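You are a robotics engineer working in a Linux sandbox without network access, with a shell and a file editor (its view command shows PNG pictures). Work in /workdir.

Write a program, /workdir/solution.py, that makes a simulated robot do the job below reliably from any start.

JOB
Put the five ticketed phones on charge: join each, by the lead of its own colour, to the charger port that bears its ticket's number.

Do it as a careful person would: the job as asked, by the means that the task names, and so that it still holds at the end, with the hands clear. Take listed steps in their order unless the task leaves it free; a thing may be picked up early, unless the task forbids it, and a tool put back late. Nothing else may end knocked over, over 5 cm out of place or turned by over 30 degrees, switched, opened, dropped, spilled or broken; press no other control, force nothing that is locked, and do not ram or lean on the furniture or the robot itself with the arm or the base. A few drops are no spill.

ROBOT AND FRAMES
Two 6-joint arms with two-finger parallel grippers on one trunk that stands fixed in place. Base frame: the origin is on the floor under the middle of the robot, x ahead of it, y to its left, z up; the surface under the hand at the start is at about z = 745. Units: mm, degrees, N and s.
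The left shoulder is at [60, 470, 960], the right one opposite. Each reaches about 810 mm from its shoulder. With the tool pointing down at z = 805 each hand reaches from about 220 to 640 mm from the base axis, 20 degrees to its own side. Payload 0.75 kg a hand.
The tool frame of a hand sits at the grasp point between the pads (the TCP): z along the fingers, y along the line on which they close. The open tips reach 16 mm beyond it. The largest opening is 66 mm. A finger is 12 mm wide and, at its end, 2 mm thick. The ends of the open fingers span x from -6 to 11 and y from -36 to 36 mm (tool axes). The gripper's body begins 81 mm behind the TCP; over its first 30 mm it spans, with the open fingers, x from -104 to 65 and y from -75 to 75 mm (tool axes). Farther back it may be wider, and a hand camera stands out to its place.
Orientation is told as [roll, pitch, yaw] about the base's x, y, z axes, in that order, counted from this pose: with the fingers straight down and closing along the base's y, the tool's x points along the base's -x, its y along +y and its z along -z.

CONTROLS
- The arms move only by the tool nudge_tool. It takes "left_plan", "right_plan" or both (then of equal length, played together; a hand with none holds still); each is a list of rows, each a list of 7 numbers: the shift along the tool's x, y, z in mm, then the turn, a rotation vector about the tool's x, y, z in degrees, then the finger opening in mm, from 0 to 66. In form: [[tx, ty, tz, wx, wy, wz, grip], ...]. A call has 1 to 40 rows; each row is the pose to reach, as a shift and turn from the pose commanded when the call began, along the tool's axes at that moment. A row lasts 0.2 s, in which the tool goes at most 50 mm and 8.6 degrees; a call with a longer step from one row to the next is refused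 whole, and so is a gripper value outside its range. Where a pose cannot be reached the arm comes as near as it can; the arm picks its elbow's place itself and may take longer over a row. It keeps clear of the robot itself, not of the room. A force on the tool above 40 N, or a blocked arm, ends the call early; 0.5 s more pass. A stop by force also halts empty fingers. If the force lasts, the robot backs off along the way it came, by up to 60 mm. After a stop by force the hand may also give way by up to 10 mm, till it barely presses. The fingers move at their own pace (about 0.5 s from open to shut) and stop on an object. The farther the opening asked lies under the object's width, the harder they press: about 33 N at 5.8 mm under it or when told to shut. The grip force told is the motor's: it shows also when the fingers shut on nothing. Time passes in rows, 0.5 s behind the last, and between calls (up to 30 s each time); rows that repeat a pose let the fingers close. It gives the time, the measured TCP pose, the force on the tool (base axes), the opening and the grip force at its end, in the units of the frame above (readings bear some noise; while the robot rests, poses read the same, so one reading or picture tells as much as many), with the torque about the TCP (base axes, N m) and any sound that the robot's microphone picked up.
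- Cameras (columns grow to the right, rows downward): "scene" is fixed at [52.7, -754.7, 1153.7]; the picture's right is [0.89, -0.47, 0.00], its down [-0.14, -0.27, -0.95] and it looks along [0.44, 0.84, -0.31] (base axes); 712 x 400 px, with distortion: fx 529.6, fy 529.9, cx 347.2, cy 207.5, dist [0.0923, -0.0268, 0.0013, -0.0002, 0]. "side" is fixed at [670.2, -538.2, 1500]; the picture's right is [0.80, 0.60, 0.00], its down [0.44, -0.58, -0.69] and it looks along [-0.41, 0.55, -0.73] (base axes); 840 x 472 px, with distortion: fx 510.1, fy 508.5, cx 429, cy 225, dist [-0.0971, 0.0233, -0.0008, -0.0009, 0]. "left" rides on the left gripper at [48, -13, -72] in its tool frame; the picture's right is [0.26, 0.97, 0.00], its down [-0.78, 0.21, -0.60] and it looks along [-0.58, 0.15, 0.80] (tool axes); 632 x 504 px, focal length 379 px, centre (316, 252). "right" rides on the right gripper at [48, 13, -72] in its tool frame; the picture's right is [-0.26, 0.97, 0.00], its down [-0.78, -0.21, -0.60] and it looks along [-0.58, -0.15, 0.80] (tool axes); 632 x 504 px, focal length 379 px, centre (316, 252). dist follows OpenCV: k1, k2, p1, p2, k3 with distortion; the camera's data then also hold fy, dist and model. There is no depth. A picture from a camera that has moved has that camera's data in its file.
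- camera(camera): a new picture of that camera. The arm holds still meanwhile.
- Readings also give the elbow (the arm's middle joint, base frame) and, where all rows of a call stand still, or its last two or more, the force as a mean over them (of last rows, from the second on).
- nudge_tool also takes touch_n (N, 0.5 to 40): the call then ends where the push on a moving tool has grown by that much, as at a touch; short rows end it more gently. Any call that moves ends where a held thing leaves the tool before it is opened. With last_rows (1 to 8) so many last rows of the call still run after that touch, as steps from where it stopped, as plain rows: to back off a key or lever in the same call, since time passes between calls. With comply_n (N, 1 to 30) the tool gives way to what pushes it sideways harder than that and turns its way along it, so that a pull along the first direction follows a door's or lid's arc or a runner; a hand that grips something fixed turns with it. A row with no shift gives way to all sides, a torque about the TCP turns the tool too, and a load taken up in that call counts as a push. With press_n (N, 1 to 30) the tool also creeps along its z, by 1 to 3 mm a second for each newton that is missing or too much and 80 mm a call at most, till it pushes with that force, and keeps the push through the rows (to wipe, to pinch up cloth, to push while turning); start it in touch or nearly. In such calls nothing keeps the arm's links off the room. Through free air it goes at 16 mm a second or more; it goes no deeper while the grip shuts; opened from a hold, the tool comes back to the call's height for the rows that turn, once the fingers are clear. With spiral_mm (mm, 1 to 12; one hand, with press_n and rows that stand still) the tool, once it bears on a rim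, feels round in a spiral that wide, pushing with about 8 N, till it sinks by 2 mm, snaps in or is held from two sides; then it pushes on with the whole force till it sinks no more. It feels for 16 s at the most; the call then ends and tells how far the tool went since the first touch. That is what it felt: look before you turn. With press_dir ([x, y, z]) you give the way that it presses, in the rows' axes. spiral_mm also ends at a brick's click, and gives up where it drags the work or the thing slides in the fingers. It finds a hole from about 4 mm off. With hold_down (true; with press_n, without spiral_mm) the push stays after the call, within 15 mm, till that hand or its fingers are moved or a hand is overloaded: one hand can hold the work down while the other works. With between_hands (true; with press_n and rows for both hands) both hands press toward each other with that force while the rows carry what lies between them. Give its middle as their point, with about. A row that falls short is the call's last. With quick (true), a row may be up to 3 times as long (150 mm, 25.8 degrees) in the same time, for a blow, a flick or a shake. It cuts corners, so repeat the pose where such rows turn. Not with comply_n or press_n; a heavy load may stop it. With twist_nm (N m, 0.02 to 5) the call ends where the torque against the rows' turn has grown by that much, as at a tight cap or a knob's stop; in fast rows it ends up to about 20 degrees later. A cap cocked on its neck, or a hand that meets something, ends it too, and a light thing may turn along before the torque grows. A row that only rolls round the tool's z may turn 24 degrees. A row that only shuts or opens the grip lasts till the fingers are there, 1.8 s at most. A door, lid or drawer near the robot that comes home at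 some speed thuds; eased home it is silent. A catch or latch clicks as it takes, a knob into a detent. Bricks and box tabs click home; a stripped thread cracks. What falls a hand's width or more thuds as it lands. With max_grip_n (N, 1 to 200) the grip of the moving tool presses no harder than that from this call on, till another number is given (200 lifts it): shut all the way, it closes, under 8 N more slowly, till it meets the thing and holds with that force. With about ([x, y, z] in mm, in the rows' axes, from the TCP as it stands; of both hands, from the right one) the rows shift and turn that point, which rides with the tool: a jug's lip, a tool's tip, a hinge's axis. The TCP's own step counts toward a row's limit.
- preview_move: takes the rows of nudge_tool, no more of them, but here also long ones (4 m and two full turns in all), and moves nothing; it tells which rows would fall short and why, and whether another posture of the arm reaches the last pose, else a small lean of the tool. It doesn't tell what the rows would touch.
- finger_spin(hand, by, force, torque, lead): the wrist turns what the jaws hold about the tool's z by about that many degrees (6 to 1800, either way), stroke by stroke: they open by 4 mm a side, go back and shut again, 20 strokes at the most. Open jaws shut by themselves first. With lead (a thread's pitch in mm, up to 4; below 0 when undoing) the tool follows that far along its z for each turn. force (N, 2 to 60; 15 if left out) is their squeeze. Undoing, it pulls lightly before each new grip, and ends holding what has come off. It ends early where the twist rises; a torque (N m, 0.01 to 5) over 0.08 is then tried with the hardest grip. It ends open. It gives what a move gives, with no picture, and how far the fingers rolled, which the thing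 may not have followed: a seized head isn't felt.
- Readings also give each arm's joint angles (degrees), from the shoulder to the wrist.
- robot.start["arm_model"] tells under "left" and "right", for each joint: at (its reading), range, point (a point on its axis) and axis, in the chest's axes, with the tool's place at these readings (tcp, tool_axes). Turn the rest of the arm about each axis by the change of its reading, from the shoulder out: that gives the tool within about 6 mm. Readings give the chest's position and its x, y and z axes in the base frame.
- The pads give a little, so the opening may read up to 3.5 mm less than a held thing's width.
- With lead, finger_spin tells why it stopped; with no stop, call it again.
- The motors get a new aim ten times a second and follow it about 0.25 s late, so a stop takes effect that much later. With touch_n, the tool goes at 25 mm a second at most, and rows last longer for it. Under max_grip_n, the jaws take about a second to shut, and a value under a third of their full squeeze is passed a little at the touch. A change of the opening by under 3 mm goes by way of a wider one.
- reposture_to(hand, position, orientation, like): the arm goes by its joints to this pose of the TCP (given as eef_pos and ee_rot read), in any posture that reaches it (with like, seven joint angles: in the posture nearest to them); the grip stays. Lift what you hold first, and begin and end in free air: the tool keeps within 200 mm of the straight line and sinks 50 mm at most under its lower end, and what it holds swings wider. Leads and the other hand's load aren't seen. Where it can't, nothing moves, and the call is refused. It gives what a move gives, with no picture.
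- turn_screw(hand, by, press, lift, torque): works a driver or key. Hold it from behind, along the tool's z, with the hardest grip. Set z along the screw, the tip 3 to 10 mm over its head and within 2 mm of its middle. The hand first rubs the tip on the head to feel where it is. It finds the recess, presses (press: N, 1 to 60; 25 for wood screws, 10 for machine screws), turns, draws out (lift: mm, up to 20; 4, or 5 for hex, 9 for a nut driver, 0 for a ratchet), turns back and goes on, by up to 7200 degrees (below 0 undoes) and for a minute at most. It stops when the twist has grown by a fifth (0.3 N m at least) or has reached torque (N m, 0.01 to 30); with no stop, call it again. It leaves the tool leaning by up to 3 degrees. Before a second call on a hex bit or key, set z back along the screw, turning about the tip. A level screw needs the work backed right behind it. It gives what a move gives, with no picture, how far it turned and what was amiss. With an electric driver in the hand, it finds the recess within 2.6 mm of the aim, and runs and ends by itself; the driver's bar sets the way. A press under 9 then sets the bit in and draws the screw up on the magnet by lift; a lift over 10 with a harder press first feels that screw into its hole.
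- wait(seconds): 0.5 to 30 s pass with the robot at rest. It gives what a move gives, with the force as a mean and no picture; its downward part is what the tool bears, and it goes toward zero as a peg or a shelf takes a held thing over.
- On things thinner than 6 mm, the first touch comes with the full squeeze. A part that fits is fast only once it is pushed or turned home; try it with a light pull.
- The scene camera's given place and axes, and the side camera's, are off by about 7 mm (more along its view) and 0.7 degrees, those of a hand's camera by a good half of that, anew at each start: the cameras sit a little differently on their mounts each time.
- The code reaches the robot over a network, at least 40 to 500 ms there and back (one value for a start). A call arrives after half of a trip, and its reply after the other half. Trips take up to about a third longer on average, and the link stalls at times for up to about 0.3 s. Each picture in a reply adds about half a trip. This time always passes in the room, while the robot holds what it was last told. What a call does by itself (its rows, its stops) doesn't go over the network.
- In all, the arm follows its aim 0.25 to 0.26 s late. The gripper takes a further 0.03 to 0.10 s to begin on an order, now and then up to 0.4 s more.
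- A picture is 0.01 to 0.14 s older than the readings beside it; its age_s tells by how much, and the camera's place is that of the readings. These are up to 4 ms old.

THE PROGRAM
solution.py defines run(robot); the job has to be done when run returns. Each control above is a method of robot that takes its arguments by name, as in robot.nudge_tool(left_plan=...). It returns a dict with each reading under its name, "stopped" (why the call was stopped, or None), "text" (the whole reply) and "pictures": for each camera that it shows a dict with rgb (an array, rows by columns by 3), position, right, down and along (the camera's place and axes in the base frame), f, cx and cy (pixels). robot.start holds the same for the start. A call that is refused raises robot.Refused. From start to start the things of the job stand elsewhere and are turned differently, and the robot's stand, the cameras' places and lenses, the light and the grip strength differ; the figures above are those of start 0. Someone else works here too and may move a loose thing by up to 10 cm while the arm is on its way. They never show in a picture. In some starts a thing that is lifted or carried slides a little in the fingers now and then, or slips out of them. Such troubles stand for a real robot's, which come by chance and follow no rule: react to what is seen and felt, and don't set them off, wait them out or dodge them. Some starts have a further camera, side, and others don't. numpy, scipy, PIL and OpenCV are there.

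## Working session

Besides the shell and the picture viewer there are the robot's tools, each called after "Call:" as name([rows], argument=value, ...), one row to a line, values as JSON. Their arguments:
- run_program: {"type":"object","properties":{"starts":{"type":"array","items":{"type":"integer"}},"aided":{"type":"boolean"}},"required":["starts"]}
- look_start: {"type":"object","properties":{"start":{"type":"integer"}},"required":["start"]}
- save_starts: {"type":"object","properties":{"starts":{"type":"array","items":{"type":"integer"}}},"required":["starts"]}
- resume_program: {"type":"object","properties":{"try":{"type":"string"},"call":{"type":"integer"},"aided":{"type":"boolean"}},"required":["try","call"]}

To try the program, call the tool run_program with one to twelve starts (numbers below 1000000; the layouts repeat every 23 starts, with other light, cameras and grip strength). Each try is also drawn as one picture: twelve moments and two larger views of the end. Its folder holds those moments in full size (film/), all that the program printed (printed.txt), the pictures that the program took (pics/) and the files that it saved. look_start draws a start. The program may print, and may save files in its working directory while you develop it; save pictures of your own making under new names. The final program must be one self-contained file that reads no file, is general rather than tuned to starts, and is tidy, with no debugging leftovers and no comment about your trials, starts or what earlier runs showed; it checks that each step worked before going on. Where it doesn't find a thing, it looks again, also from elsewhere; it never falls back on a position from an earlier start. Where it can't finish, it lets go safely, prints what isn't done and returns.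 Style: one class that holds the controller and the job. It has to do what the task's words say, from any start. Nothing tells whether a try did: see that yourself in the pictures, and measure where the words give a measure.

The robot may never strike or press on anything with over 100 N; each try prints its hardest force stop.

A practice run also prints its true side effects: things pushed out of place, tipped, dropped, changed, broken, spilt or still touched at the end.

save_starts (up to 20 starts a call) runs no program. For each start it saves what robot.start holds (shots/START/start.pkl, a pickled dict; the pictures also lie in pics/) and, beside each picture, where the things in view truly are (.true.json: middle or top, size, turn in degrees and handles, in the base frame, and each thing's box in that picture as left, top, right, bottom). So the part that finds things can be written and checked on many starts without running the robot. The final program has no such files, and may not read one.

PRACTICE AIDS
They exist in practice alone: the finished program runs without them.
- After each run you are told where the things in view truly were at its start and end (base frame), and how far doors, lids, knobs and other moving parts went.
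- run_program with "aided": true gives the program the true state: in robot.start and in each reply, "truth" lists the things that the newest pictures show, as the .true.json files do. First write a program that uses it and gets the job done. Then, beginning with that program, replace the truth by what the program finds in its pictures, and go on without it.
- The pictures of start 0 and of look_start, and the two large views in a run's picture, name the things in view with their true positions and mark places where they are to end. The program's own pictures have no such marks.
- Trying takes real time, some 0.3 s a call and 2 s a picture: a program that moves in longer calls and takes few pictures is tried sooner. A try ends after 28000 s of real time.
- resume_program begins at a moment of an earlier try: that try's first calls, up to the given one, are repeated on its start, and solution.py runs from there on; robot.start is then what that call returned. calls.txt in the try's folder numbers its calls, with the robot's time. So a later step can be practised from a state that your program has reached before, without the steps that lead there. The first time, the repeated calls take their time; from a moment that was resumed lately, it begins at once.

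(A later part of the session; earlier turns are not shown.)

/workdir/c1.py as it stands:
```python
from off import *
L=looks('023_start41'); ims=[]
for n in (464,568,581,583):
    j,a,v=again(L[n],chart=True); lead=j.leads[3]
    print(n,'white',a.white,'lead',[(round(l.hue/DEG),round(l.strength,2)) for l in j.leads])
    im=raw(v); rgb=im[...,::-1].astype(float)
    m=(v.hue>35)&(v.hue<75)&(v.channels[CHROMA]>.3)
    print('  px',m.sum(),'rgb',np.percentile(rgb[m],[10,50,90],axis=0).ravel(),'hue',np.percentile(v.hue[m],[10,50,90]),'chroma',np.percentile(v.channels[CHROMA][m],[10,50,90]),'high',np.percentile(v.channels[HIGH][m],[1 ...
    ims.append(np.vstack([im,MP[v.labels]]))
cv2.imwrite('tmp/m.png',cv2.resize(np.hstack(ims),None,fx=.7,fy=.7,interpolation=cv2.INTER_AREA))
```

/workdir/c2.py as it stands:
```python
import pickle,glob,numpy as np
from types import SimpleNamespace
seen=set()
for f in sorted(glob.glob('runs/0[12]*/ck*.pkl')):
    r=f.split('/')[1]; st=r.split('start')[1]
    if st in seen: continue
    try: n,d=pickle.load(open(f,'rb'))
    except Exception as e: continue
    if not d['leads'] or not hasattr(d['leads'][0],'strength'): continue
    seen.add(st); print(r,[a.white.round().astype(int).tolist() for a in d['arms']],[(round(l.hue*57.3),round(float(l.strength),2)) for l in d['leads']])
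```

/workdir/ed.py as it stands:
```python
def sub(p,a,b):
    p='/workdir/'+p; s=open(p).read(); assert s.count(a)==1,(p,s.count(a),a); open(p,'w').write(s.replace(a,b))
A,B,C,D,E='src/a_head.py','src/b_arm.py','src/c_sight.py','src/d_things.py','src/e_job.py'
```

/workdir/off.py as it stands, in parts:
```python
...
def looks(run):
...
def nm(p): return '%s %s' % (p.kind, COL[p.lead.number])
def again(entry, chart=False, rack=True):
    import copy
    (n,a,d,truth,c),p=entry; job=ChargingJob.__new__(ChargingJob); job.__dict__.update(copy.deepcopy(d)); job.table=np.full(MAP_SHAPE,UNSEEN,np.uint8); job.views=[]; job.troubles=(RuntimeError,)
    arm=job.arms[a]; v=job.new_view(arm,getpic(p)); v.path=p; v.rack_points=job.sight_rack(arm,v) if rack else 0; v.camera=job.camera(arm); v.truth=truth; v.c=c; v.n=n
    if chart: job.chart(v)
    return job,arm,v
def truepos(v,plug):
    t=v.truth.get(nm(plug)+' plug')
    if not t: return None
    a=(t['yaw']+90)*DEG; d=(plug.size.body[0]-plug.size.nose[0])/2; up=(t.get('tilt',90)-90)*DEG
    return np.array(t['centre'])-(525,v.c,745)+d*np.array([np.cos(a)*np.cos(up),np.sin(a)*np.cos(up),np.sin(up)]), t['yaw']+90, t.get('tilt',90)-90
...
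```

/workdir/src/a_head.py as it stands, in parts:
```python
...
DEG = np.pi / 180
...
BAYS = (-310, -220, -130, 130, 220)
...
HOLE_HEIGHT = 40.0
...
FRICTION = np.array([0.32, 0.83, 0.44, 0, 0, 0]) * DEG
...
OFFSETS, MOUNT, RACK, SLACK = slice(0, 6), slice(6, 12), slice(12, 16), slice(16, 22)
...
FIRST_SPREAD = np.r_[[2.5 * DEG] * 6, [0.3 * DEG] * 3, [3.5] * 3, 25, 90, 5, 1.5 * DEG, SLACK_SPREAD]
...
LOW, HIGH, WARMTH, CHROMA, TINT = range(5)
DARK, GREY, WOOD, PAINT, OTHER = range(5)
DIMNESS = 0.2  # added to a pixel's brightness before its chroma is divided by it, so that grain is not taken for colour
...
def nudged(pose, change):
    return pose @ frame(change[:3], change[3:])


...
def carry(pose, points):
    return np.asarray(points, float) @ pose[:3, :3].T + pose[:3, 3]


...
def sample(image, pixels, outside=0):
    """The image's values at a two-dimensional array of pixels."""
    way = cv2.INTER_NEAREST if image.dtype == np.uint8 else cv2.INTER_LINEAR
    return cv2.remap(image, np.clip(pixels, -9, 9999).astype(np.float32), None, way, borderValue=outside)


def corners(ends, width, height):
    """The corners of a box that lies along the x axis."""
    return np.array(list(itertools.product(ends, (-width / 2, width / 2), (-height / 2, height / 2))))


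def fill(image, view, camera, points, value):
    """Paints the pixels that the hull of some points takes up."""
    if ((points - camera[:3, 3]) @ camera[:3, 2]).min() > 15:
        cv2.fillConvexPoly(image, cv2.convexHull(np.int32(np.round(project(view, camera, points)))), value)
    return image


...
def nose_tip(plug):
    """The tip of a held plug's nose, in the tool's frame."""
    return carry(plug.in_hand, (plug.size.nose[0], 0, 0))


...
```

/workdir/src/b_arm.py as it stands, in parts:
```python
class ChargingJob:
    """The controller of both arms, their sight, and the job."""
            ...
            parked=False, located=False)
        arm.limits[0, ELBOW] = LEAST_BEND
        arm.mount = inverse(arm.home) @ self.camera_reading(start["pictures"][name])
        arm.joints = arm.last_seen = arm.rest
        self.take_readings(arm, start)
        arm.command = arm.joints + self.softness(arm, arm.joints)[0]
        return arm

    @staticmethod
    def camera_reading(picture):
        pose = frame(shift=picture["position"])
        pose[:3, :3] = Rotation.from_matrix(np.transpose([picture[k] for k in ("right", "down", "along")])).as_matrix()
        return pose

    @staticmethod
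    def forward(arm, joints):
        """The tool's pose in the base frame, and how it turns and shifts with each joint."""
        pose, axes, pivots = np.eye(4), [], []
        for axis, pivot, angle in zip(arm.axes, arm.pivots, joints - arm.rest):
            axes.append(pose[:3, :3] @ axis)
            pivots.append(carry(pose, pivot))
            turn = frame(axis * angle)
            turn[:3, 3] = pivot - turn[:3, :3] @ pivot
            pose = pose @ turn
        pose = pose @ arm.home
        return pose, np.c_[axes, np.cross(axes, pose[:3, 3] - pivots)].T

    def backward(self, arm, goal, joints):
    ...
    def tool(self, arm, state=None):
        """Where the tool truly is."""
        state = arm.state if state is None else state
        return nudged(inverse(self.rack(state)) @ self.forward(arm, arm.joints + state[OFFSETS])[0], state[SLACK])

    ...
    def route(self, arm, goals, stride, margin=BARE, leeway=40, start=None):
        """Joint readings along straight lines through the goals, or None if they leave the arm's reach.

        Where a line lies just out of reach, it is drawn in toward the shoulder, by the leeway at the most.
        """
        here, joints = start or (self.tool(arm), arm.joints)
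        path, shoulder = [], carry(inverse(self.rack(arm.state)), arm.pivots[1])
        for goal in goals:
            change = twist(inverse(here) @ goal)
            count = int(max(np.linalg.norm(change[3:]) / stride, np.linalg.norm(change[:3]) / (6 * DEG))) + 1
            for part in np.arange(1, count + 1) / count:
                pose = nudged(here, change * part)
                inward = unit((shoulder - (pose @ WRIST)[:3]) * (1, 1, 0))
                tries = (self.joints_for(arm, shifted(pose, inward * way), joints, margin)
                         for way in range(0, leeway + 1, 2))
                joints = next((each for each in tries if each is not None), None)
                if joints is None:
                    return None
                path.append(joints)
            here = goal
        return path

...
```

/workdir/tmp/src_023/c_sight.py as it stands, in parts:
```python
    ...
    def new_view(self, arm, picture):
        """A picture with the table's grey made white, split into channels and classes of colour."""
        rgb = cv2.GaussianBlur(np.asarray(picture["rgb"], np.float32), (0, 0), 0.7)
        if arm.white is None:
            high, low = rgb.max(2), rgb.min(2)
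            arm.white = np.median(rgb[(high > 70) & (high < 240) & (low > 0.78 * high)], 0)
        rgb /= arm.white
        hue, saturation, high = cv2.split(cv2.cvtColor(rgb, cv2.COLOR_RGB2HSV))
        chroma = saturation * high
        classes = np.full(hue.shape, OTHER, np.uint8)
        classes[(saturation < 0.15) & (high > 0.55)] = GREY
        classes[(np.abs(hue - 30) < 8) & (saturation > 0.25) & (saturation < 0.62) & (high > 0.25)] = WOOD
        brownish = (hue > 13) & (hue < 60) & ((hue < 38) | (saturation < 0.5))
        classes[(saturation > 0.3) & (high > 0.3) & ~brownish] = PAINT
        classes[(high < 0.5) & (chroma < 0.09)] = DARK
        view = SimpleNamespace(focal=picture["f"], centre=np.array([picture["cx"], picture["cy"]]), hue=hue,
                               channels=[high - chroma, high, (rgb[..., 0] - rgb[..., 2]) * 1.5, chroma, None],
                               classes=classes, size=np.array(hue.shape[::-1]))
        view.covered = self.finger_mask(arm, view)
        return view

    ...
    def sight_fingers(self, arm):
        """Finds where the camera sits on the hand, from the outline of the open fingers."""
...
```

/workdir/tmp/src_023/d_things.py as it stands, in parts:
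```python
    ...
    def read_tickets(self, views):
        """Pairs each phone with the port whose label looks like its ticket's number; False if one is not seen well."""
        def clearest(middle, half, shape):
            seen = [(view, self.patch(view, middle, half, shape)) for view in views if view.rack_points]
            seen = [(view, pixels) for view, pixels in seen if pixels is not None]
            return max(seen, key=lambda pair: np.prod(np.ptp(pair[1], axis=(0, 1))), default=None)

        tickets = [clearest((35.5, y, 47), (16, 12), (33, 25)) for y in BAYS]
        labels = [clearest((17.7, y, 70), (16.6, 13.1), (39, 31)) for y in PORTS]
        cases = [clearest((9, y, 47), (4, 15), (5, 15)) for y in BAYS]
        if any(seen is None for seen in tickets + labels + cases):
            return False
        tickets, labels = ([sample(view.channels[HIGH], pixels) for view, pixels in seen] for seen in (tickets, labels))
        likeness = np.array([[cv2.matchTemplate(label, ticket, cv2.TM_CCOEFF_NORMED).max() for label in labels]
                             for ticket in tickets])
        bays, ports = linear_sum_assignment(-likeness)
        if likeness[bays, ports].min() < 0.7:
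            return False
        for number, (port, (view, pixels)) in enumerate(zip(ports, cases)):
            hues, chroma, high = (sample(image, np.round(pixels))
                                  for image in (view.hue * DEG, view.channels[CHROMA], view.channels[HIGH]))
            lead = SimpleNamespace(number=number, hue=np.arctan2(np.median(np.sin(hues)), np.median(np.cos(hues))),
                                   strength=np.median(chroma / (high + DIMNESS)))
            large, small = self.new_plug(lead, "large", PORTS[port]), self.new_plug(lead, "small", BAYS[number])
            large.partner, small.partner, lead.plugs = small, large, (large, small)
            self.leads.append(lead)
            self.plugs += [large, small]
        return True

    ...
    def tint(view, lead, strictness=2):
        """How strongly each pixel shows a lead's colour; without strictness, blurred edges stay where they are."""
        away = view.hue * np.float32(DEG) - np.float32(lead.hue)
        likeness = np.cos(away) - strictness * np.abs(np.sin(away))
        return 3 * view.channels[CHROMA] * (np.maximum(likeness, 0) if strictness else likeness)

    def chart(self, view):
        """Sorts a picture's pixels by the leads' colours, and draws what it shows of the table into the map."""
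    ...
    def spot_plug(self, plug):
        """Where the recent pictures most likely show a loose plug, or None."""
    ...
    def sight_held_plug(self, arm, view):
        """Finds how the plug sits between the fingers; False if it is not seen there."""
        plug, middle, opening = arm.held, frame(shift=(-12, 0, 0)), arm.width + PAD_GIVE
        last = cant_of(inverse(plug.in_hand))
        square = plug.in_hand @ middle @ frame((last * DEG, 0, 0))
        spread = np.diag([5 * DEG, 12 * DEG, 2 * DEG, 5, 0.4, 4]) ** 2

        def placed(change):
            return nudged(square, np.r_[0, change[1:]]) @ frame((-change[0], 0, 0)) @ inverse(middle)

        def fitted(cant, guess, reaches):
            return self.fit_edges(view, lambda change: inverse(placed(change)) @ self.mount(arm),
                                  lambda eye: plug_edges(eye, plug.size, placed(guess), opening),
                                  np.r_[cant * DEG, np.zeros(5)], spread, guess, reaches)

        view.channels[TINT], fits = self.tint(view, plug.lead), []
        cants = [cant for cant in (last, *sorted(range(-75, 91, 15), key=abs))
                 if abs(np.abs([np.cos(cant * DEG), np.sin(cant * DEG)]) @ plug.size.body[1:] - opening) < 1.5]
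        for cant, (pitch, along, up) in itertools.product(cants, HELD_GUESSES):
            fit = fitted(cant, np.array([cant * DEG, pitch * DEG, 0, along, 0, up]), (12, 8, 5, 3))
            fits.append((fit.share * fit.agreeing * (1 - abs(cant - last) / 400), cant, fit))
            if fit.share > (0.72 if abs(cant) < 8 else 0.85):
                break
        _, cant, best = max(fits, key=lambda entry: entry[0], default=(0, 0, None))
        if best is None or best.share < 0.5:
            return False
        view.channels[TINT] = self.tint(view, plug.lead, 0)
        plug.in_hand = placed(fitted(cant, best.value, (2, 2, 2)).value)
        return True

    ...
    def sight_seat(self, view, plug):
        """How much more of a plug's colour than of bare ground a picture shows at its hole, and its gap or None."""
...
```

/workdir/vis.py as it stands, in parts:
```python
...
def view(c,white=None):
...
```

View /workdir/tmp/m.png

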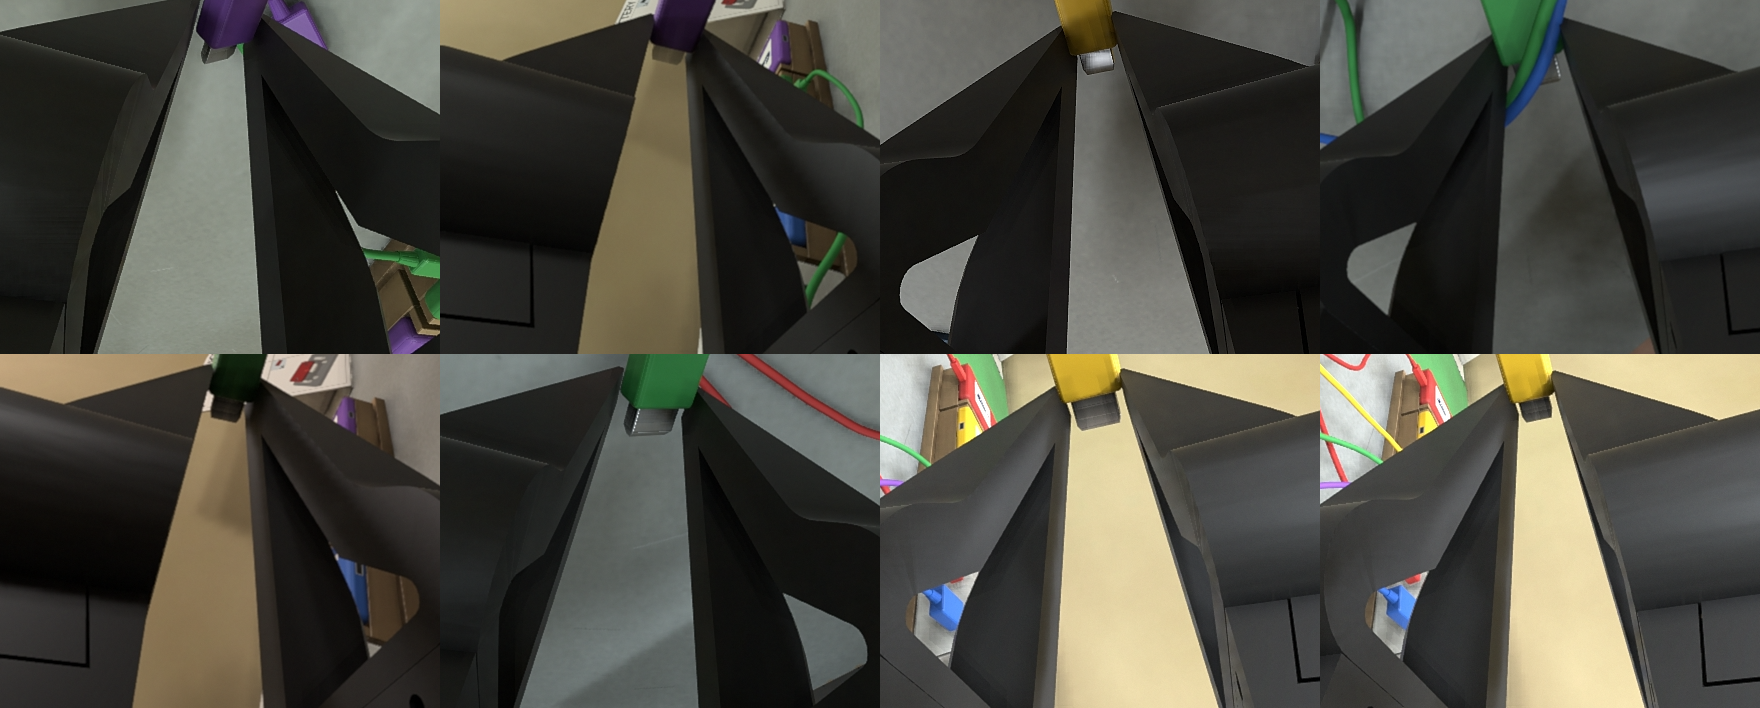

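```bash
cd /workdir && cat > p2.py <<'EOF'
from ed import *
sub(D, '''        view.channels[TINT], fits = self.tint(view, plug.lead), []
        cants = [cant for cant in (last, *sorted(range(-75, 91, 15), key=abs))
                 if abs(np.abs([np.cos(cant * DEG), np.sin(cant * DEG)]) @ plug.size.body[1:] - opening) < 1.5]
''', '''        def fitting(cants, tolerance):
            widths = np.abs(np.c_[np.cos(np.radians(cants)), np.sin(np.radians(cants))]) @ plug.size.body[1:]
            return [cant for cant, width in zip(cants, widths) if abs(width - opening) < tolerance]

        view.channels[TINT], fits = self.tint(view, plug.lead), []
        cants = fitting((last, 0, 90), 1.0) or fitting((last, *sorted(range(-75, 91, 15), key=abs)), 1.5)
''')
sub(D, '''        """Finds how the plug sits between the fingers; False if it is not seen there."""''',
'''        """Finds how the plug sits between the fingers, squarely if their opening allows; False if it is not seen."""''')
sub(B, '''                pose = nudged(here, change * part)
                inward''', '''                pose = nudged(here, change * part)
                inward''')
EOF
python p2.py; python c2.py | tail -40; python c1.py
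```

```text
017_start0 [[119, 117, 108], [143, 137, 122]] [(-92, 0.43), (127, 0.4), (-138, 0.55), (45, 0.66), (1, 0.56)]
017_start1 [[109, 106, 98], [115, 109, 101]] [(-92, 0.44), (127, 0.41), (-138, 0.56), (45, 0.67), (1, 0.58)]
017_start10 [[123, 118, 104], [148, 140, 121]] [(-91, 0.44), (127, 0.4), (-138, 0.57), (45, 0.66), (1, 0.56)]
017_start11 [[130, 137, 133], [122, 123, 116]] [(-91, 0.44), (128, 0.41), (-138, 0.56), (45, 0.65), (1, 0.55)]
017_start2 [[123, 121, 118], [112, 112, 107]] [(-92, 0.44), (128, 0.4), (-138, 0.56), (45, 0.66), (1, 0.56)]
017_start3 [[129, 129, 120], [137, 142, 138]] [(-92, 0.42), (128, 0.4), (-138, 0.56), (45, 0.65), (1, 0.57)]
017_start4 [[115, 119, 112], [126, 130, 124]] [(-91, 0.44), (128, 0.41), (-138, 0.56), (44, 0.65), (1, 0.55)]
017_start5 [[139, 137, 128], [115, 110, 101]] [(-91, 0.45), (128, 0.41), (-138, 0.57), (45, 0.65), (1, 0.56)]
017_start6 [[123, 123, 118], [130, 130, 123]] [(-91, 0.44), (128, 0.4), (-138, 0.55), (45, 0.66), (1, 0.56)]
017_start7 [[140, 132, 117], [151, 147, 130]] [(-90, 0.43), (127, 0.39), (-138, 0.53), (46, 0.66), (1, 0.56)]
017_start8 [[127, 122, 108], [120, 117, 105]] [(-92, 0.45), (128, 0.4), (-138, 0.57), (45, 0.66), (1, 0.57)]
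017_start9 [[142, 157, 154], [140, 144, 137]] [(-90, 0.43), (127, 0.41), (-139, 0.55), (45, 0.64), (1, 0.55)]
018_start12 [[123, 124, 120], [129, 136, 131]] [(-91, 0.42), (128, 0.41), (-139, 0.55), (45, 0.65), (1, 0.55)]
018_start13 [[127, 123, 112], [119, 127, 119]] [(-91, 0.44), (128, 0.4), (-138, 0.55), (45, 0.66), (1, 0.57)]
018_start14 [[133, 131, 122], [123, 121, 110]] [(-92, 0.44), (127, 0.4), (-138, 0.56), (45, 0.66), (1, 0.56)]
018_start15 [[146, 154, 143], [118, 119, 109]] [(-90, 0.43), (127, 0.42), (-139, 0.57), (45, 0.64), (1, 0.55)]
018_start16 [[125, 126, 115], [143, 150, 139]] [(-92, 0.43), (129, 0.39), (-138, 0.55), (45, 0.66), (1, 0.56)]
018_start17 [[104, 113, 114], [108, 113, 111]] [(-92, 0.44), (128, 0.4), (-138, 0.56), (45, 0.65), (0, 0.56)]
018_start18 [[159, 158, 151], [118, 119, 114]] [(-91, 0.44), (128, 0.4), (-138, 0.54), (45, 0.64), (1, 0.56)]
018_start19 [[130, 123, 114], [107, 109, 102]] [(-91, 0.44), (127, 0.4), (-138, 0.53), (45, 0.66), (1, 0.56)]
018_start20 [[119, 119, 105], [127, 124, 109]] [(-91, 0.44), (127, 0.41), (-138, 0.55), (45, 0.67), (1, 0.57)]
018_start21 [[119, 129, 120], [113, 115, 106]] [(-92, 0.44), (128, 0.4), (-138, 0.57), (44, 0.66), (1, 0.56)]
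018_start22 [[107, 107, 98], [123, 121, 113]] [(-92, 0.44), (127, 0.4), (-138, 0.55), (45, 0.67), (1, 0.58)]
023_start23 [[77, 76, 74], [136, 142, 143]] [(-91, 0.43), (128, 0.41), (-138, 0.55), (44, 0.68), (1, 0.59)]
023_start24 [[141, 139, 123], [146, 139, 123]] [(-90, 0.43), (126, 0.4), (-138, 0.54), (45, 0.65), (1, 0.56)]
023_start26 [[125, 124, 115], [122, 121, 112]] [(-92, 0.44), (127, 0.41), (-138, 0.57), (45, 0.65), (1, 0.56)]
023_start27 [[131, 128, 118], [127, 123, 113]] [(-91, 0.44), (127, 0.41), (-138, 0.56), (45, 0.65), (1, 0.55)]
023_start33 [[112, 120, 117], [135, 139, 131]] [(-92, 0.43), (128, 0.41), (-138, 0.55), (44, 0.66), (1, 0.56)]
023_start38 [[171, 165, 148], [111, 104, 93]] [(-91, 0.43), (127, 0.41), (-138, 0.58), (45, 0.64), (1, 0.55)]
023_start39 [[126, 126, 126], [119, 121, 119]] [(-91, 0.44), (128, 0.4), (-138, 0.56), (45, 0.66), (1, 0.57)]
023_start41 [[130, 131, 128], [212, 217, 213]] [(-90, 0.42), (128, 0.39), (-138, 0.54), (45, 0.65), (1, 0.57)]
023_start43 [[108, 111, 107], [128, 126, 114]] [(-91, 0.44), (127, 0.41), (-138, 0.55), (45, 0.65), (1, 0.56)]
023_start44 [[117, 123, 124], [139, 139, 133]] [(-91, 0.43), (128, 0.4), (-138, 0.55), (44, 0.66), (1, 0.56)]
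023_start45 [[122, 118, 110], [103, 101, 94]] [(-92, 0.45), (128, 0.41), (-138, 0.54), (45, 0.66), (1, 0.57)]
023_start53 [[151, 149, 135], [149, 139, 118]] [(-89, 0.43), (124, 0.39), (-138, 0.54), (45, 0.66), (1, 0.56)]
464 white [211.77 217.09 213.36] lead [(-90, np.float32(0.42)), (128, np.float32(0.39)), (-138, np.float32(0.54)), (45, np.float32(0.65)), (1, np.float32(0.57))]
  px 5047 rgb [160. 134.  51. 255. 252. 100. 255. 255. 137.] hue [44.58 55.58 57.2 ] chroma [0.41 0.62 0.79] high [0.79 1.19 1.2 ] own 0.6211610857935407
568 white [211.77 217.09 213.36] lead [(-90, np.float32(0.42)), (128, np.float32(0.39)), (-138, np.float32(0.54)), (45, np.float32(0.65)), (1, np.float32(0.57))]
  px 6757 rgb [155. 132.  50. 252. 229.  83. 255. 255. 119.] hue [43.48 51.22 57.73] chroma [0.4  0.73 0.83] high [0.77 1.15 1.2 ] own 0.9245227171821815
581 white [211.77 217.09 213.36] lead [(-90, np.float32(0.42)), (128, np.float32(0.39)), (-138, np.float32(0.54)), (45, np.float32(0.65)), (1, np.float32(0.57))]
  px 11186 rgb [188. 157.  48. 254. 251.  92. 255. 255. 138.] hue [44.2  56.01 57.38] chroma [0.52 0.69 0.87] high [0.9 1.2 1.2] own 0.6410691936349008
583 white [211.77 217.09 213.36] lead [(-90, np.float32(0.42)), (128, np.float32(0.39)), (-138, np.float32(0.54)), (45, np.float32(0.65)), (1, np.float32(0.57))]
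  px 85116 rgb [197. 175.  96. 223. 206. 155. 233. 217. 168.] hue [37.67 39.97 44.43] chroma [0.3  0.32 0.6 ] high [0.93 1.05 1.1 ] own 0.11349217538418159
```

View /workdir/tmp/m.png

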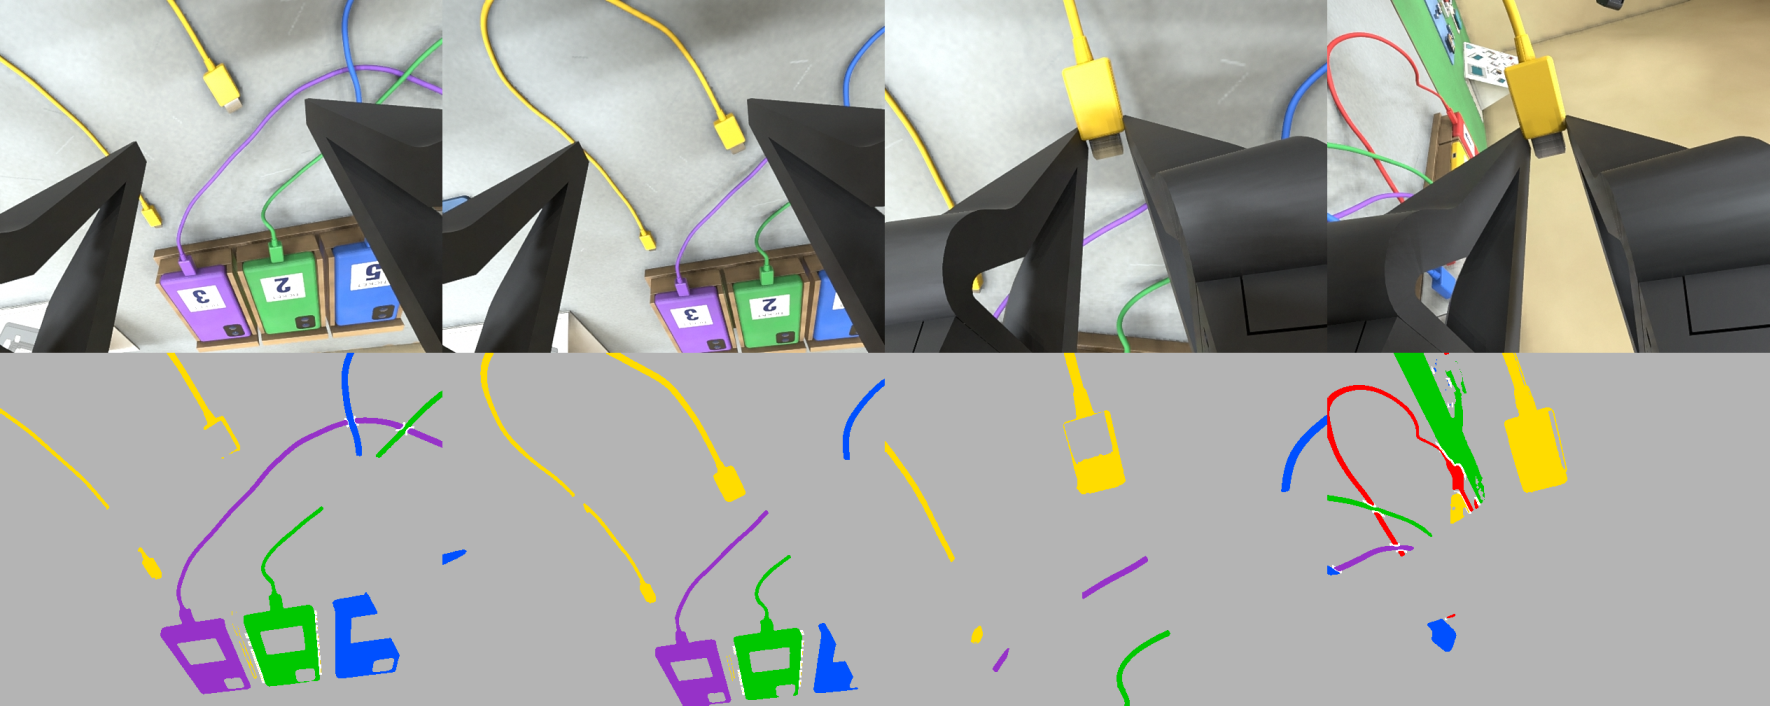

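```bash
cd /workdir && cat > p3.py <<'EOF'
from ed import *
sub(C, '''        if arm.white is None:
            high, low = rgb.max(2), rgb.min(2)
            arm.white = np.median(rgb[(high > 70) & (high < 240) & (low > 0.78 * high)], 0)
        rgb /= arm.white
''', '''        high = rgb.max(2)
        if arm.white is None:
            arm.white = np.median(rgb[(high > 0.5 * np.percentile(high, 85)) & (rgb.min(2) > 0.78 * high)], 0)
        rgb, glare = rgb / arm.white, np.clip((high - 235) / 15, 0, 1)
''')
sub(C, '''classes=classes, size=''', '''classes=classes, glare=glare, size=''')
sub(D, '''        """How strongly each pixel shows a lead's colour; without strictness, blurred edges stay where they are."""
''', '''        """How strongly each pixel shows a lead's colour; without strictness, blurred edges stay where they are.

        Glare shifts the hue, so it is judged less strictly.
        """
''')
sub(D, '''np.cos(away) - strictness * np.abs(np.sin(away))''', '''np.cos(away) - strictness * (1 - 0.75 * view.glare) * np.abs(np.sin(away))''')
sub(D, '''        for number, (port, (view, pixels)) in enumerate(zip(ports, cases)):
            hues, chroma, high = (sample(image, np.round(pixels))
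                                  for image in (view.hue * DEG, view.channels[CHROMA], view.channels[HIGH]))
            lead = SimpleNamespace(number=number, hue=np.arctan2(np.median(np.sin(hues)), np.median(np.cos(hues))),
                                   strength=np.median(chroma / (high + DIMNESS)))
''', '''        for number, (port, (view, _)) in enumerate(zip(ports, cases)):
            lead = self.new_lead(number, view)
''')
sub(D, '''    @staticmethod
    def new_plug(''', '''    @staticmethod
    def new_lead(number, view):
        """A lead with the colour that a picture shows at the front of its phone, where there is no glare."""
        front = corners((0, 14), 50, 8) + (0, BAYS[number], HOLE_HEIGHT + 3)
        painted = fill(np.zeros_like(view.classes), view, view.camera, front, 1) * (view.classes == PAINT) > 0
        painted &= view.glare <= np.percentile(view.glare[painted], 10)
        hues, chroma, high = view.hue[painted] * DEG, view.channels[CHROMA][painted], view.channels[HIGH][painted]
        return SimpleNamespace(number=number, hue=np.arctan2(np.median(np.sin(hues)), np.median(np.cos(hues))),
                               strength=np.median(chroma / (high + DIMNESS)))

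    @staticmethod
    def new_plug(''')
EOF
python p3.py
cat > e1.py <<'EOF'
import off
from off import *
import copy,sys
run=sys.argv[1]; L=looks(run); st=run.split('start')[1]
notes=open(f'runs/{run}/notes.txt').read()
import re
first=int(re.search(r'CK (\d+)',notes).group(1))
S=[n for n in L if n<=first]
orig=off.getpic
def scaled(p,g):
    c=orig(p); c['rgb']=np.clip(c['rgb']*g+np.random.default_rng(0).normal(0,1.0*(g<1),c['rgb'].shape),0,255).astype(np.uint8); return c
(n,a,d,truth,c),p=L[S[0]]; w0=[None,None]
for n in S: w0[L[n][0][1]]=L[n][0][2]['arms'][L[n][0][1]].white
ref={}
for level in [None]+[float(x) for x in sys.argv[2:]]:
    G=[1 if level is None else level/w.mean() for w in w0]
    job=ChargingJob.__new__(ChargingJob); job.__dict__.update(copy.deepcopy(L[S[0]][0][2]))
    job.robot=SimpleNamespace(start={'pictures':{k:scaled(f'runs/{run}/pics/000_{k}.png' if glob.glob(f'runs/{run}/pics/000_{k}.png') else f'shots/{st}/pics/000_{k}.png',g) for k,g in zip(('left','right'),G)}})
    W=[];M=[]
    for arm in job.arms:
        arm.white=None; arm.width=66.0; arm.state[MOUNT]=0; arm.covariance=np.diag(FIRST_SPREAD**2); job.sight_fingers(arm); W.append(arm.white); M.append(arm.state[MOUNT][3:].copy())
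    def redo(n,leads=None,chart=False):
        e=copy.deepcopy(L[n]); a=e[0][1]; e[0][2]['arms'][a].white=W[a]
        if leads:
            for l,m in zip(e[0][2]['leads'],leads): l.hue,l.strength=m.hue,m.strength
        for arm in e[0][2]['arms']: arm.friction=FRICTION
        off.getpic=lambda p:scaled(p,G[a]); return again(e,chart)
    V=[];T={}
    for n in S:
        j,a,v=redo(n); V.append(v); T.update(v.truth)
    j.leads,j.plugs=[],[]; ok=j.read_tickets([v for v,n in zip(V,S) if not L[n][0][2]['leads'] and v.rack_points])
    print('LEVEL',level,'white',np.round(W).ravel(),'mount',np.round(M,1).ravel(),'rack',[int(v.rack_points) for v in V])
    print('   tickets',ok,[p.hole for p in j.plugs[::2]],[(round(l.hue/DEG),round(float(l.strength),2)) for l in j.leads])
    if not ok: continue
    for v in V: j.chart(v)
    v.truth=T; out=[]
    for p in j.plugs:
        f=j.spot_plug(p); t=truepos(v,p)
        out.append('%.2f/%.1f'%(f.quality,min(np.linalg.norm((f.pose[:3,3]-t[0])[:2]),99)) if f and t else 'NONE')
    print('   plugs',out); leads=j.leads
    H=[int(m.group(1)) for m in re.finditer(r'#(\d+) look .*\n held True',notes)][::3]; D=[];bad=[]
    for n in H:
        j,a,v=redo(n,leads); ok=j.sight_held_plug(a,v); tip=carry(j.tool(a),nose_tip(a.held))
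        if level is None: ref[n]=tip
        if ok: D.append(np.abs(tip-ref[n]).max())
        else: bad.append((n,nm(a.held)))
    print('   held',len(H),'diff',np.percentile(D,[50,90,100]),'unseen',bad)
    H=[(int(m.group(1)),m.group(2)) for m in re.finditer(r'#(\d+) look .*\n(?:   phone.*\n)?   seat (\w+ \w+)',notes)]; out=[]
    for n,name in H:
        j,a,v=redo(n,leads,True); r=j.sight_seat(v,[p for p in j.plugs if nm(p)==name][0]); out.append('%.1f/%s'%(r[0],'-' if r[1] is None else '%.1f'%r[1]))
    print('   seats',out)
EOF
ls runs/023_start26/pics | head -5; ls shots | tr '\n' ' '; nproc
```

```text
000_left.json
000_left.png
000_right.json
000_right.png
000_scene.json
0 1 10 11 12 13 14 15 16 17 18 19 2 20 21 22 3 4 5 6 7 8 9 2
```

```bash
cd /workdir && (python e1.py 023_start26 50 70 200 235 > tmp/e1a.txt 2>&1 & python e1.py 023_start41 55 170 240 > tmp/e1b.txt 2>&1; wait); cat tmp/e1a.txt tmp/e1b.txt
```

```text
LEVEL None white [125. 124. 115. 122. 121. 112.] mount [-0.1  3.4 -1.  -1.6  3.6 -2.1] rack [187, 106, 94, 118, 97, 46, 133, 108, 47, 121, 85, 39, 102, 167, 160, 113, 53]
   tickets True [0, 31, -62, 62, -31] [(-92, 0.44), (128, 0.41), (-138, 0.57), (45, 0.65), (1, 0.56)]
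   plugs ['0.95/0.6', '0.89/0.4', '0.84/0.4', '0.93/0.2', '0.86/0.2', '0.95/0.3', '0.91/0.5', '0.81/0.5', '0.85/0.9', '0.86/0.7']
   held 13 diff [0. 0. 0.] unseen []
   seats ['1.0/0.8', '1.0/-', '1.0/-0.1', '1.0/0.7', '1.0/0.1', '1.0/2.2', '1.0/1.2', '1.0/0.9', '1.0/0.3', '1.0/0.3', '1.0/0.5']
LEVEL 50.0 white [51. 51. 47. 51. 51. 47.] mount [-0.1  3.3 -1.  -1.5  3.6 -2.1] rack [174, 106, 97, 118, 90, 49, 132, 113, 52, 120, 81, 42, 98, 159, 144, 102, 53]
   tickets True [0, 31, -62, 62, -31] [(-92, 0.44), (128, 0.41), (-138, 0.58), (45, 0.65), (1, 0.57)]
   plugs ['0.92/0.6', '0.91/0.8', '0.84/0.7', '0.96/0.1', '0.86/0.7', '0.88/0.8', '0.90/0.2', '0.79/0.8', '0.84/0.7', '0.88/0.7']
   held 13 diff [0.21 0.77 4.86] unseen []
   seats ['1.0/1.1', '1.0/-0.0', '1.0/0.3', '1.0/0.1', '1.0/0.1', '1.0/2.3', '1.0/1.3', '1.0/0.9', '1.0/0.2', '1.0/0.2', '1.0/0.6']
LEVEL 70.0 white [72. 71. 66. 71. 71. 66.] mount [-0.1  3.4 -1.  -1.5  3.6 -2.1] rack [175, 101, 87, 118, 95, 47, 131, 108, 43, 123, 87, 36, 95, 154, 145, 106, 56]
   tickets True [0, 31, -62, 62, -31] [(-92, 0.44), (128, 0.41), (-138, 0.57), (45, 0.65), (1, 0.57)]
   plugs ['0.95/0.5', '0.86/0.1', '0.83/0.7', '0.93/0.2', '0.88/1.0', '0.93/0.8', '0.94/0.3', '0.80/0.5', '0.86/0.9', '0.85/0.7']
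   held 13 diff [0.2  0.38 0.93] unseen []
   seats ['1.0/1.1', '1.0/-0.1', '1.0/0.1', '1.0/0.7', '1.0/0.1', '1.0/2.3', '1.0/1.2', '1.0/0.8', '1.0/0.2', '1.0/0.4', '1.0/1.0']
LEVEL 200.0 white [205. 203. 190. 205. 204. 189.] mount [-0.1  3.4 -1.  -1.5  3.6 -2.1] rack [180, 100, 94, 125, 102, 51, 122, 108, 49, 116, 84, 43, 99, 152, 155, 107, 53]
   tickets True [0, 31, -62, 62, -31] [(-92, 0.44), (128, 0.41), (-138, 0.58), (45, 0.66), (1, 0.56)]
   plugs ['0.95/0.9', '0.83/0.6', '0.84/0.5', '0.93/0.1', '0.87/1.2', '0.93/0.1', '0.85/0.7', '0.82/0.6', '0.90/0.8', '0.85/0.6']
   held 13 diff [0.19 0.56 2.02] unseen []
   seats ['1.0/0.9', '1.0/0.1', '1.0/-0.0', '1.0/0.4', '1.0/0.1', '1.0/2.6', '1.0/1.3', '1.0/0.8', '1.0/0.5', '1.0/-', '1.0/0.6']
LEVEL 235.0 white [241. 239. 222. 240. 240. 222.] mount [-0.1  3.4 -1.  -1.5  3.6 -2.1] rack [183, 90, 89, 113, 97, 45, 118, 105, 53, 110, 81, 36, 94, 147, 163, 103, 49]
   tickets True [0, 31, -62, 62, -31] [(-91, 0.44), (128, 0.41), (-138, 0.57), (61, 0.55), (1, 0.57)]
   plugs ['0.94/0.1', '0.92/0.5', '0.83/0.7', '0.95/0.5', '0.86/0.6', '0.96/0.1', '0.92/0.7', '0.82/0.1', '0.85/0.7', '0.84/0.6']
   held 13 diff [0.21 0.46 1.72] unseen []
   seats ['1.0/0.7', '1.0/0.1', '1.0/0.2', '1.0/0.5', '1.0/0.2', '1.0/2.6', '1.0/1.4', '1.0/1.0', '1.0/0.6', '1.0/-3.6', '1.0/0.1']
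LEVEL None white [130. 131. 128. 216. 222. 218.] mount [ 2.2  1.3 -5.5 -0.1  1.5 -3.9] rack [198, 116, 116, 109, 89, 48, 170, 107, 53, 125, 81, 42, 101, 138, 160, 103, 51]
   tickets True [0, 31, -62, 62, -31] [(-90, 0.39), (128, 0.39), (-139, 0.54), (45, 0.65), (1, 0.57)]
   plugs ['0.88/0.3', '0.89/0.9', '0.91/0.5', '0.91/0.8', '0.92/0.6', '0.97/0.4', '0.83/0.5', '0.90/0.9', '0.94/1.4', '0.94/1.4']
   held 15 diff [0. 0. 0.] unseen []
   seats ['1.0/1.0', '1.0/0.1', '1.0/1.0', '1.0/0.2', '1.0/0.4', '1.0/0.9', '1.0/0.3', '1.0/1.0', '1.0/0.5', '1.0/0.4']
LEVEL 55.0 white [55. 55. 54. 55. 56. 56.] mount [ 2.2  1.3 -5.5  0.   1.4 -3.9] rack [198, 107, 122, 102, 89, 45, 170, 105, 52, 125, 78, 41, 98, 134, 158, 102, 50]
   tickets True [0, 31, -62, 62, -31] [(-90, 0.41), (128, 0.39), (-138, 0.55), (45, 0.65), (1, 0.57)]
   plugs ['0.92/0.3', '0.92/1.1', '0.90/0.5', '0.87/0.8', '0.85/0.6', '0.93/0.3', '0.70/0.1', '0.85/0.6', '0.90/0.6', '0.92/1.3']
   held 15 diff [0.24 0.61 1.62] unseen []
   seats ['1.0/0.9', '1.0/0.6', '1.0/0.4', '1.0/0.2', '1.0/0.4', '1.0/1.1', '1.0/0.5', '1.0/1.0', '1.0/0.3', '1.0/0.3']
LEVEL 170.0 white [170. 171. 167. 171. 175. 173.] mount [ 2.2  1.3 -5.5 -0.   1.5 -4. ] rack [197, 112, 116, 115, 92, 49, 168, 104, 54, 124, 84, 42, 105, 134, 149, 105, 50]
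   tickets True [0, 31, -62, 62, -31] [(-90, 0.4), (128, 0.39), (-139, 0.55), (45, 0.67), (1, 0.57)]
   plugs ['0.94/0.4', '0.98/1.0', '0.88/0.3', '0.88/0.9', '0.95/0.4', '0.94/0.5', '0.67/1.3', '0.81/0.9', '0.95/1.5', '0.94/1.4']
   held 15 diff [0.09 0.42 1.64] unseen []
   seats ['1.0/0.9', '1.0/0.6', '1.0/0.7', '1.0/0.3', '1.0/0.4', '1.0/0.9', '1.0/0.3', '1.0/1.0', '1.0/-0.0', '1.0/0.3']
LEVEL 240.0 white [240. 242. 236. 242. 247. 244.] mount [ 2.2  1.4 -5.5 -0.1  1.4 -3.9] rack [172, 93, 106, 106, 83, 42, 167, 98, 55, 120, 76, 42, 93, 133, 132, 87, 38]
   tickets True [0, 31, -62, 62, -31] [(-89, 0.39), (127, 0.39), (-139, 0.56), (59, 0.47), (1, 0.43)]
   plugs ['0.96/0.9', '0.93/1.1', '0.86/0.2', '0.87/0.7', '0.92/1.2', '0.91/0.1', '0.85/0.6', '0.95/0.3', '0.94/1.0', '0.92/1.0']
   held 15 diff [0.33 1.03 1.69] unseen []
   seats ['1.0/1.2', '1.0/0.8', '1.0/0.2', '1.0/0.4', '1.0/0.4', '1.0/1.2', '1.0/0.3', '1.0/1.5', '1.0/-3.2', '1.0/-']
```

```bash
cd /workdir && diff -r tmp/src_023 src; grep -n "SETBACK\|STOPPED" runs/023_start41/notes.txt | head -20
```

```text
diff -r tmp/src_023/a_head.py src/a_head.py
38c38
< FRICTION = np.array([0.32, 0.83, 0.5, 0, 0, 0]) * DEG
---
> FRICTION = np.array([0.32, 0.83, 0.44, 0, 0, 0]) * DEG
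90a91
> ASTRAY = 5.5  # and one that is this far beside its hole, or beyond its end, is not
449a451,455
> 
> 
> def astray(plug, tip):
>     """Whether the tip of a plug's nose has slid off its hole."""
>     return tip[0] > 0 and max(tip[0] - plug.size.nose[0], *np.abs(tip[1:] - (plug.hole, HOLE_HEIGHT))) > ASTRAY
diff -r tmp/src_023/b_arm.py src/b_arm.py
29c29
<             state=state, covariance=np.diag(FIRST_SPREAD ** 2), white=None, held=None, grip=66.0,
---
>             state=state, covariance=np.diag(FIRST_SPREAD ** 2), friction=FRICTION, white=None, held=None, grip=66.0,
128c128
<         return SAG * load, FRICTION * load
---
>         return SAG * load, arm.friction * load
184c184,187
<         """A small step of the three large joints that takes a point, which rides with the tool, to a place."""
---
>         """A small step of the three large joints that takes a point, which rides with the tool, to a place.
> 
>         A joint that turns back and overshoots has less friction than was thought.
>         """
186,187c189,194
<         step = np.linalg.solve(shift[:, :3], place - at)
<         self.follow(arm, [arm.joints + np.r_[step / max(1, np.abs(step).max() / (3 * DEG)), 0, 0, 0]])
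---
>         step = np.r_[np.linalg.solve(shift[:, :3], place - at), 0, 0, 0]
>         aim = arm.joints + step / max(1, np.abs(step).max() / (3 * DEG))
>         play = arm.command - arm.joints - self.softness(arm, arm.joints)[0]
>         self.follow(arm, [aim])
>         overshoot = (arm.joints - aim) * np.sign(step) * (step * play < 0) * (np.abs(step) > SMALLEST_STEP)
>         arm.friction = np.clip(arm.friction - 0.12 * overshoot, 0.6 * FRICTION, 1.15 * FRICTION)
diff -r tmp/src_023/c_sight.py src/c_sight.py
6a7
>         high = rgb.max(2)
8,10c9,10
<             high, low = rgb.max(2), rgb.min(2)
<             arm.white = np.median(rgb[(high > 70) & (high < 240) & (low > 0.78 * high)], 0)
<         rgb /= arm.white
---
>             arm.white = np.median(rgb[(high > 0.5 * np.percentile(high, 85)) & (rgb.min(2) > 0.78 * high)], 0)
>         rgb, glare = rgb / arm.white, np.clip((high - 235) / 15, 0, 1)
21c21
<                                classes=classes, size=np.array(hue.shape[::-1]))
---
>                                classes=classes, glare=glare, size=np.array(hue.shape[::-1]))
diff -r tmp/src_023/d_things.py src/d_things.py
12a13,22
>     def new_lead(number, view):
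>         """A lead with the colour that a picture shows at the front of its phone, where there is no glare."""
>         front = corners((0, 14), 50, 8) + (0, BAYS[number], HOLE_HEIGHT + 3)
>         painted = fill(np.zeros_like(view.classes), view, view.camera, front, 1) * (view.classes == PAINT) > 0
>         painted &= view.glare <= np.percentile(view.glare[painted], 10)
>         hues, chroma, high = view.hue[painted] * DEG, view.channels[CHROMA][painted], view.channels[HIGH][painted]
>         return SimpleNamespace(number=number, hue=np.arctan2(np.median(np.sin(hues)), np.median(np.cos(hues))),
>                                strength=np.median(chroma / (high + DIMNESS)))
> 
>     @staticmethod
37,41c47,48
<         for number, (port, (view, pixels)) in enumerate(zip(ports, cases)):
<             hues, chroma, high = (sample(image, np.round(pixels))
<                                   for image in (view.hue * DEG, view.channels[CHROMA], view.channels[HIGH]))
<             lead = SimpleNamespace(number=number, hue=np.arctan2(np.median(np.sin(hues)), np.median(np.cos(hues))),
<                                    strength=np.median(chroma / (high + DIMNESS)))
---
>         for number, (port, (view, _)) in enumerate(zip(ports, cases)):
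>             lead = self.new_lead(number, view)
50c57,60
<         """How strongly each pixel shows a lead's colour; without strictness, blurred edges stay where they are."""
---
>         """How strongly each pixel shows a lead's colour; without strictness, blurred edges stay where they are.
> 
>         Glare shifts the hue, so it is judged less strictly.
>         """
52c62
<         likeness = np.cos(away) - strictness * np.abs(np.sin(away))
---
>         likeness = np.cos(away) - strictness * (1 - 0.75 * view.glare) * np.abs(np.sin(away))
180c190
<         """Finds how the plug sits between the fingers; False if it is not seen there."""
---
>         """Finds how the plug sits between the fingers, squarely if their opening allows; False if it is not seen."""
193a204,207
>         def fitting(cants, tolerance):
>             widths = np.abs(np.c_[np.cos(np.radians(cants)), np.sin(np.radians(cants))]) @ plug.size.body[1:]
>             return [cant for cant, width in zip(cants, widths) if abs(width - opening) < tolerance]
> 
195,196c209
<         cants = [cant for cant in (last, *sorted(range(-75, 91, 15), key=abs))
<                  if abs(np.abs([np.cos(cant * DEG), np.sin(cant * DEG)]) @ plug.size.body[1:] - opening) < 1.5]
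---
>         cants = fitting((last, 0, 90), 1.0) or fitting((last, *sorted(range(-75, 91, 15), key=abs)), 1.5)
diff -r tmp/src_023/e_job.py src/e_job.py
74a75
>             plug.turns += TURNS_IN_A_ROW // 2
464c465
<         wrist, way, drift = arm.command[3:], np.zeros(3), np.zeros(3)
---
>         wrist, way, lag = arm.command[3:], np.zeros(3), np.zeros(2)
474c475
<             if self.snapped or push > hardest or np.linalg.norm(arm.force) > 30:
---
>             if self.snapped or push > hardest or np.linalg.norm(arm.force) > 30 or astray(arm.held, at):
481c482,483
<             drift += np.linalg.solve(shift[:, :3], np.r_[0, miss]) * 0.8 * (count > 0)
---
>             lag = np.clip(lag + 0.8 * miss * (count > 0), -7, 7)
>             step += np.linalg.solve(shift[:, :3], np.r_[0, lag])
483c485
<             command = np.r_[(arm.joints + sag)[:3] + step + drift + way * (friction[:3] - 0.08 * DEG), wrist]
---
>             command = np.r_[(arm.joints + sag)[:3] + step + way * (friction[:3] - 0.08 * DEG), wrist]
499c501,504
<                 plug.seated = self.nose(arm)[0] > plug.size.nose[0] - 1 and (attempt > 0 or plug.kind == "small")
---
>                 tip = self.nose(arm)
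>                 if tip[0] > ENTERED and astray(plug, tip):
>                     raise RuntimeError("it slid past its hole")
>                 plug.seated = tip[0] > plug.size.nose[0] - 1 and (attempt > 0 or plug.kind == "small")
769:SETBACK large yellow RuntimeError('it was not found')
837:SETBACK large yellow RuntimeError('it was not found')
914:    STOPPED 584 stopped in row 23 (left hand): the arm was blocked (forearm on something outside); the commanded pose is now the measured one
917:    STOPPED 586 stopped in row 5 (left hand): the arm was blocked (forearm on something outside); the commanded pose is now the measured one
919:SETBACK large yellow RuntimeError('the left hand was stopped: stopped in row 5 (left hand): the arm was blocked (forearm on something outside); the commanded pose is now the measured one')
```

```bash
cd /workdir && cat > w1.py <<'EOF'
import re,glob,numpy as np
from scipy.spatial.transform import Rotation as R
out=[]
for f in sorted(glob.glob('runs/02[0-3]_start*/notes.txt')):
    for l in open(f):
        m=re.match(r'\s+#(\d+) ([lr]) t\d+ \[([^\]]*)\] \[([^\]]*)\]',l)
        if m:
            p=np.array(m.group(3).split(),float); a=np.array(m.group(4).split(),float)
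            if np.abs(a[:2]).max()<50: continue
            z=-R.from_euler('xyz',a,degrees=True).as_matrix()[:,2]
            out.append((round(p[2]-200*z[2]),f[5:16],m.group(1),m.group(2),p,a))
out.sort(key=lambda r:r[0])
for r in out[:25]: print(r)
print(np.percentile([r[0] for r in out],[1,5,25,50]))
EOF
python w1.py
```

```text
(17, '023_start41', '586', 'l', array([-190.5,  -24.4,  129.6]), array([-126.7,   20.2,    1.2]))
(18, '023_start41', '584', 'l', array([-177.5,  -27.9,  123.9]), array([-125.1,   22.5,    4.1]))
(81, '022_start2/', '234', 'r', array([-166.5, -108.7,  129.9]), array([104.1,   1.3, -22.5]))
(83, '022_start7/', '141', 'r', array([-155.2, -102.7,  127.2]), array([102.8,   0.7, -19.1]))
(84, '022_start11', '233', 'r', array([-152.8, -109.5,  124.2]), array([101.7,  -2. , -11.8]))
(84, '023_start44', '291', 'r', array([-148.1, -109.7,  124. ]), array([101.5,  -2.4,  -8. ]))
(86, '022_start11', '288', 'r', array([-153.8, -106.9,  126.1]), array([101.7,  -0.2, -13.3]))
(86, '022_start17', '452', 'r', array([-163.5, -103.4,  127.6]), array([102.1,   0.2, -23. ]))
(86, '023_start44', '234', 'r', array([-152.1, -111.2,  125.5]), array([101.5,  -1.6, -11.9]))
(87, '020_start15', '321', 'l', array([-120.3, -104.5,  129.9]), array([-102.4,    2.3,  -14. ]))
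(87, '022_start14', '60', 'l', array([-147.5,   -2.4,  127.3]), array([-101.7,   -1.5,   11.1]))
(87, '023_start23', '418', 'r', array([-151.1,  -58.1,  127.6]), array([101.8,  -2.1, -12.7]))
(88, '022_start13', '509', 'l', array([-148. ,    2.8,  129.5]), array([-101.9,   -1.5,   11.8]))
(88, '023_start23', '128', 'r', array([-165.9,  -54.1,  128.4]), array([101.6,   0.4, -22.3]))
(88, '023_start23', '365', 'r', array([-155.1,  -56.6,  129.1]), array([101.8,  -1.4, -12.1]))
(88, '023_start39', '343', 'r', array([-150.7, -109.9,  131.4]), array([102.6,  -1.1, -17.1]))
(89, '020_start15', '224', 'r', array([-159. , -206.6,  129.8]), array([101.7,  -0.2, -11.1]))
(89, '020_start22', '572', 'r', array([-147.8, -111.4,  128.3]), array([101.3,  -1.3, -10.4]))
(90, '020_start10', '501', 'r', array([-155.3, -197.9,  130.4]), array([101.8,  -2.6, -12.5]))
(90, '020_start18', '232', 'r', array([-164.2, -155.7,  128.3]), array([101.1,  -3.9,  -9.7]))
(90, '022_start6/', '385', 'l', array([-141.3,   -1.1,  130.5]), array([-101.7,   -1.3,    9.2]))
(90, '023_start33', '615', 'r', array([-149.4, -205.7,  131.3]), array([101.8,  -2.2,  -8.3]))
(91, '020_start16', '89', 'l', array([-157.5,   -0.4,  129. ]), array([-101. ,   -2. ,   11.3]))
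(91, '022_start8/', '384', 'r', array([-146.7, -111. ,  129.7]), array([101.1,  -3.5, -10.3]))
(91, '023_start33', '694', 'r', array([-158.7, -190.7,  128.4]), array([100.9,   0.8, -12.7]))
[ 88.  95. 112. 169.]
```

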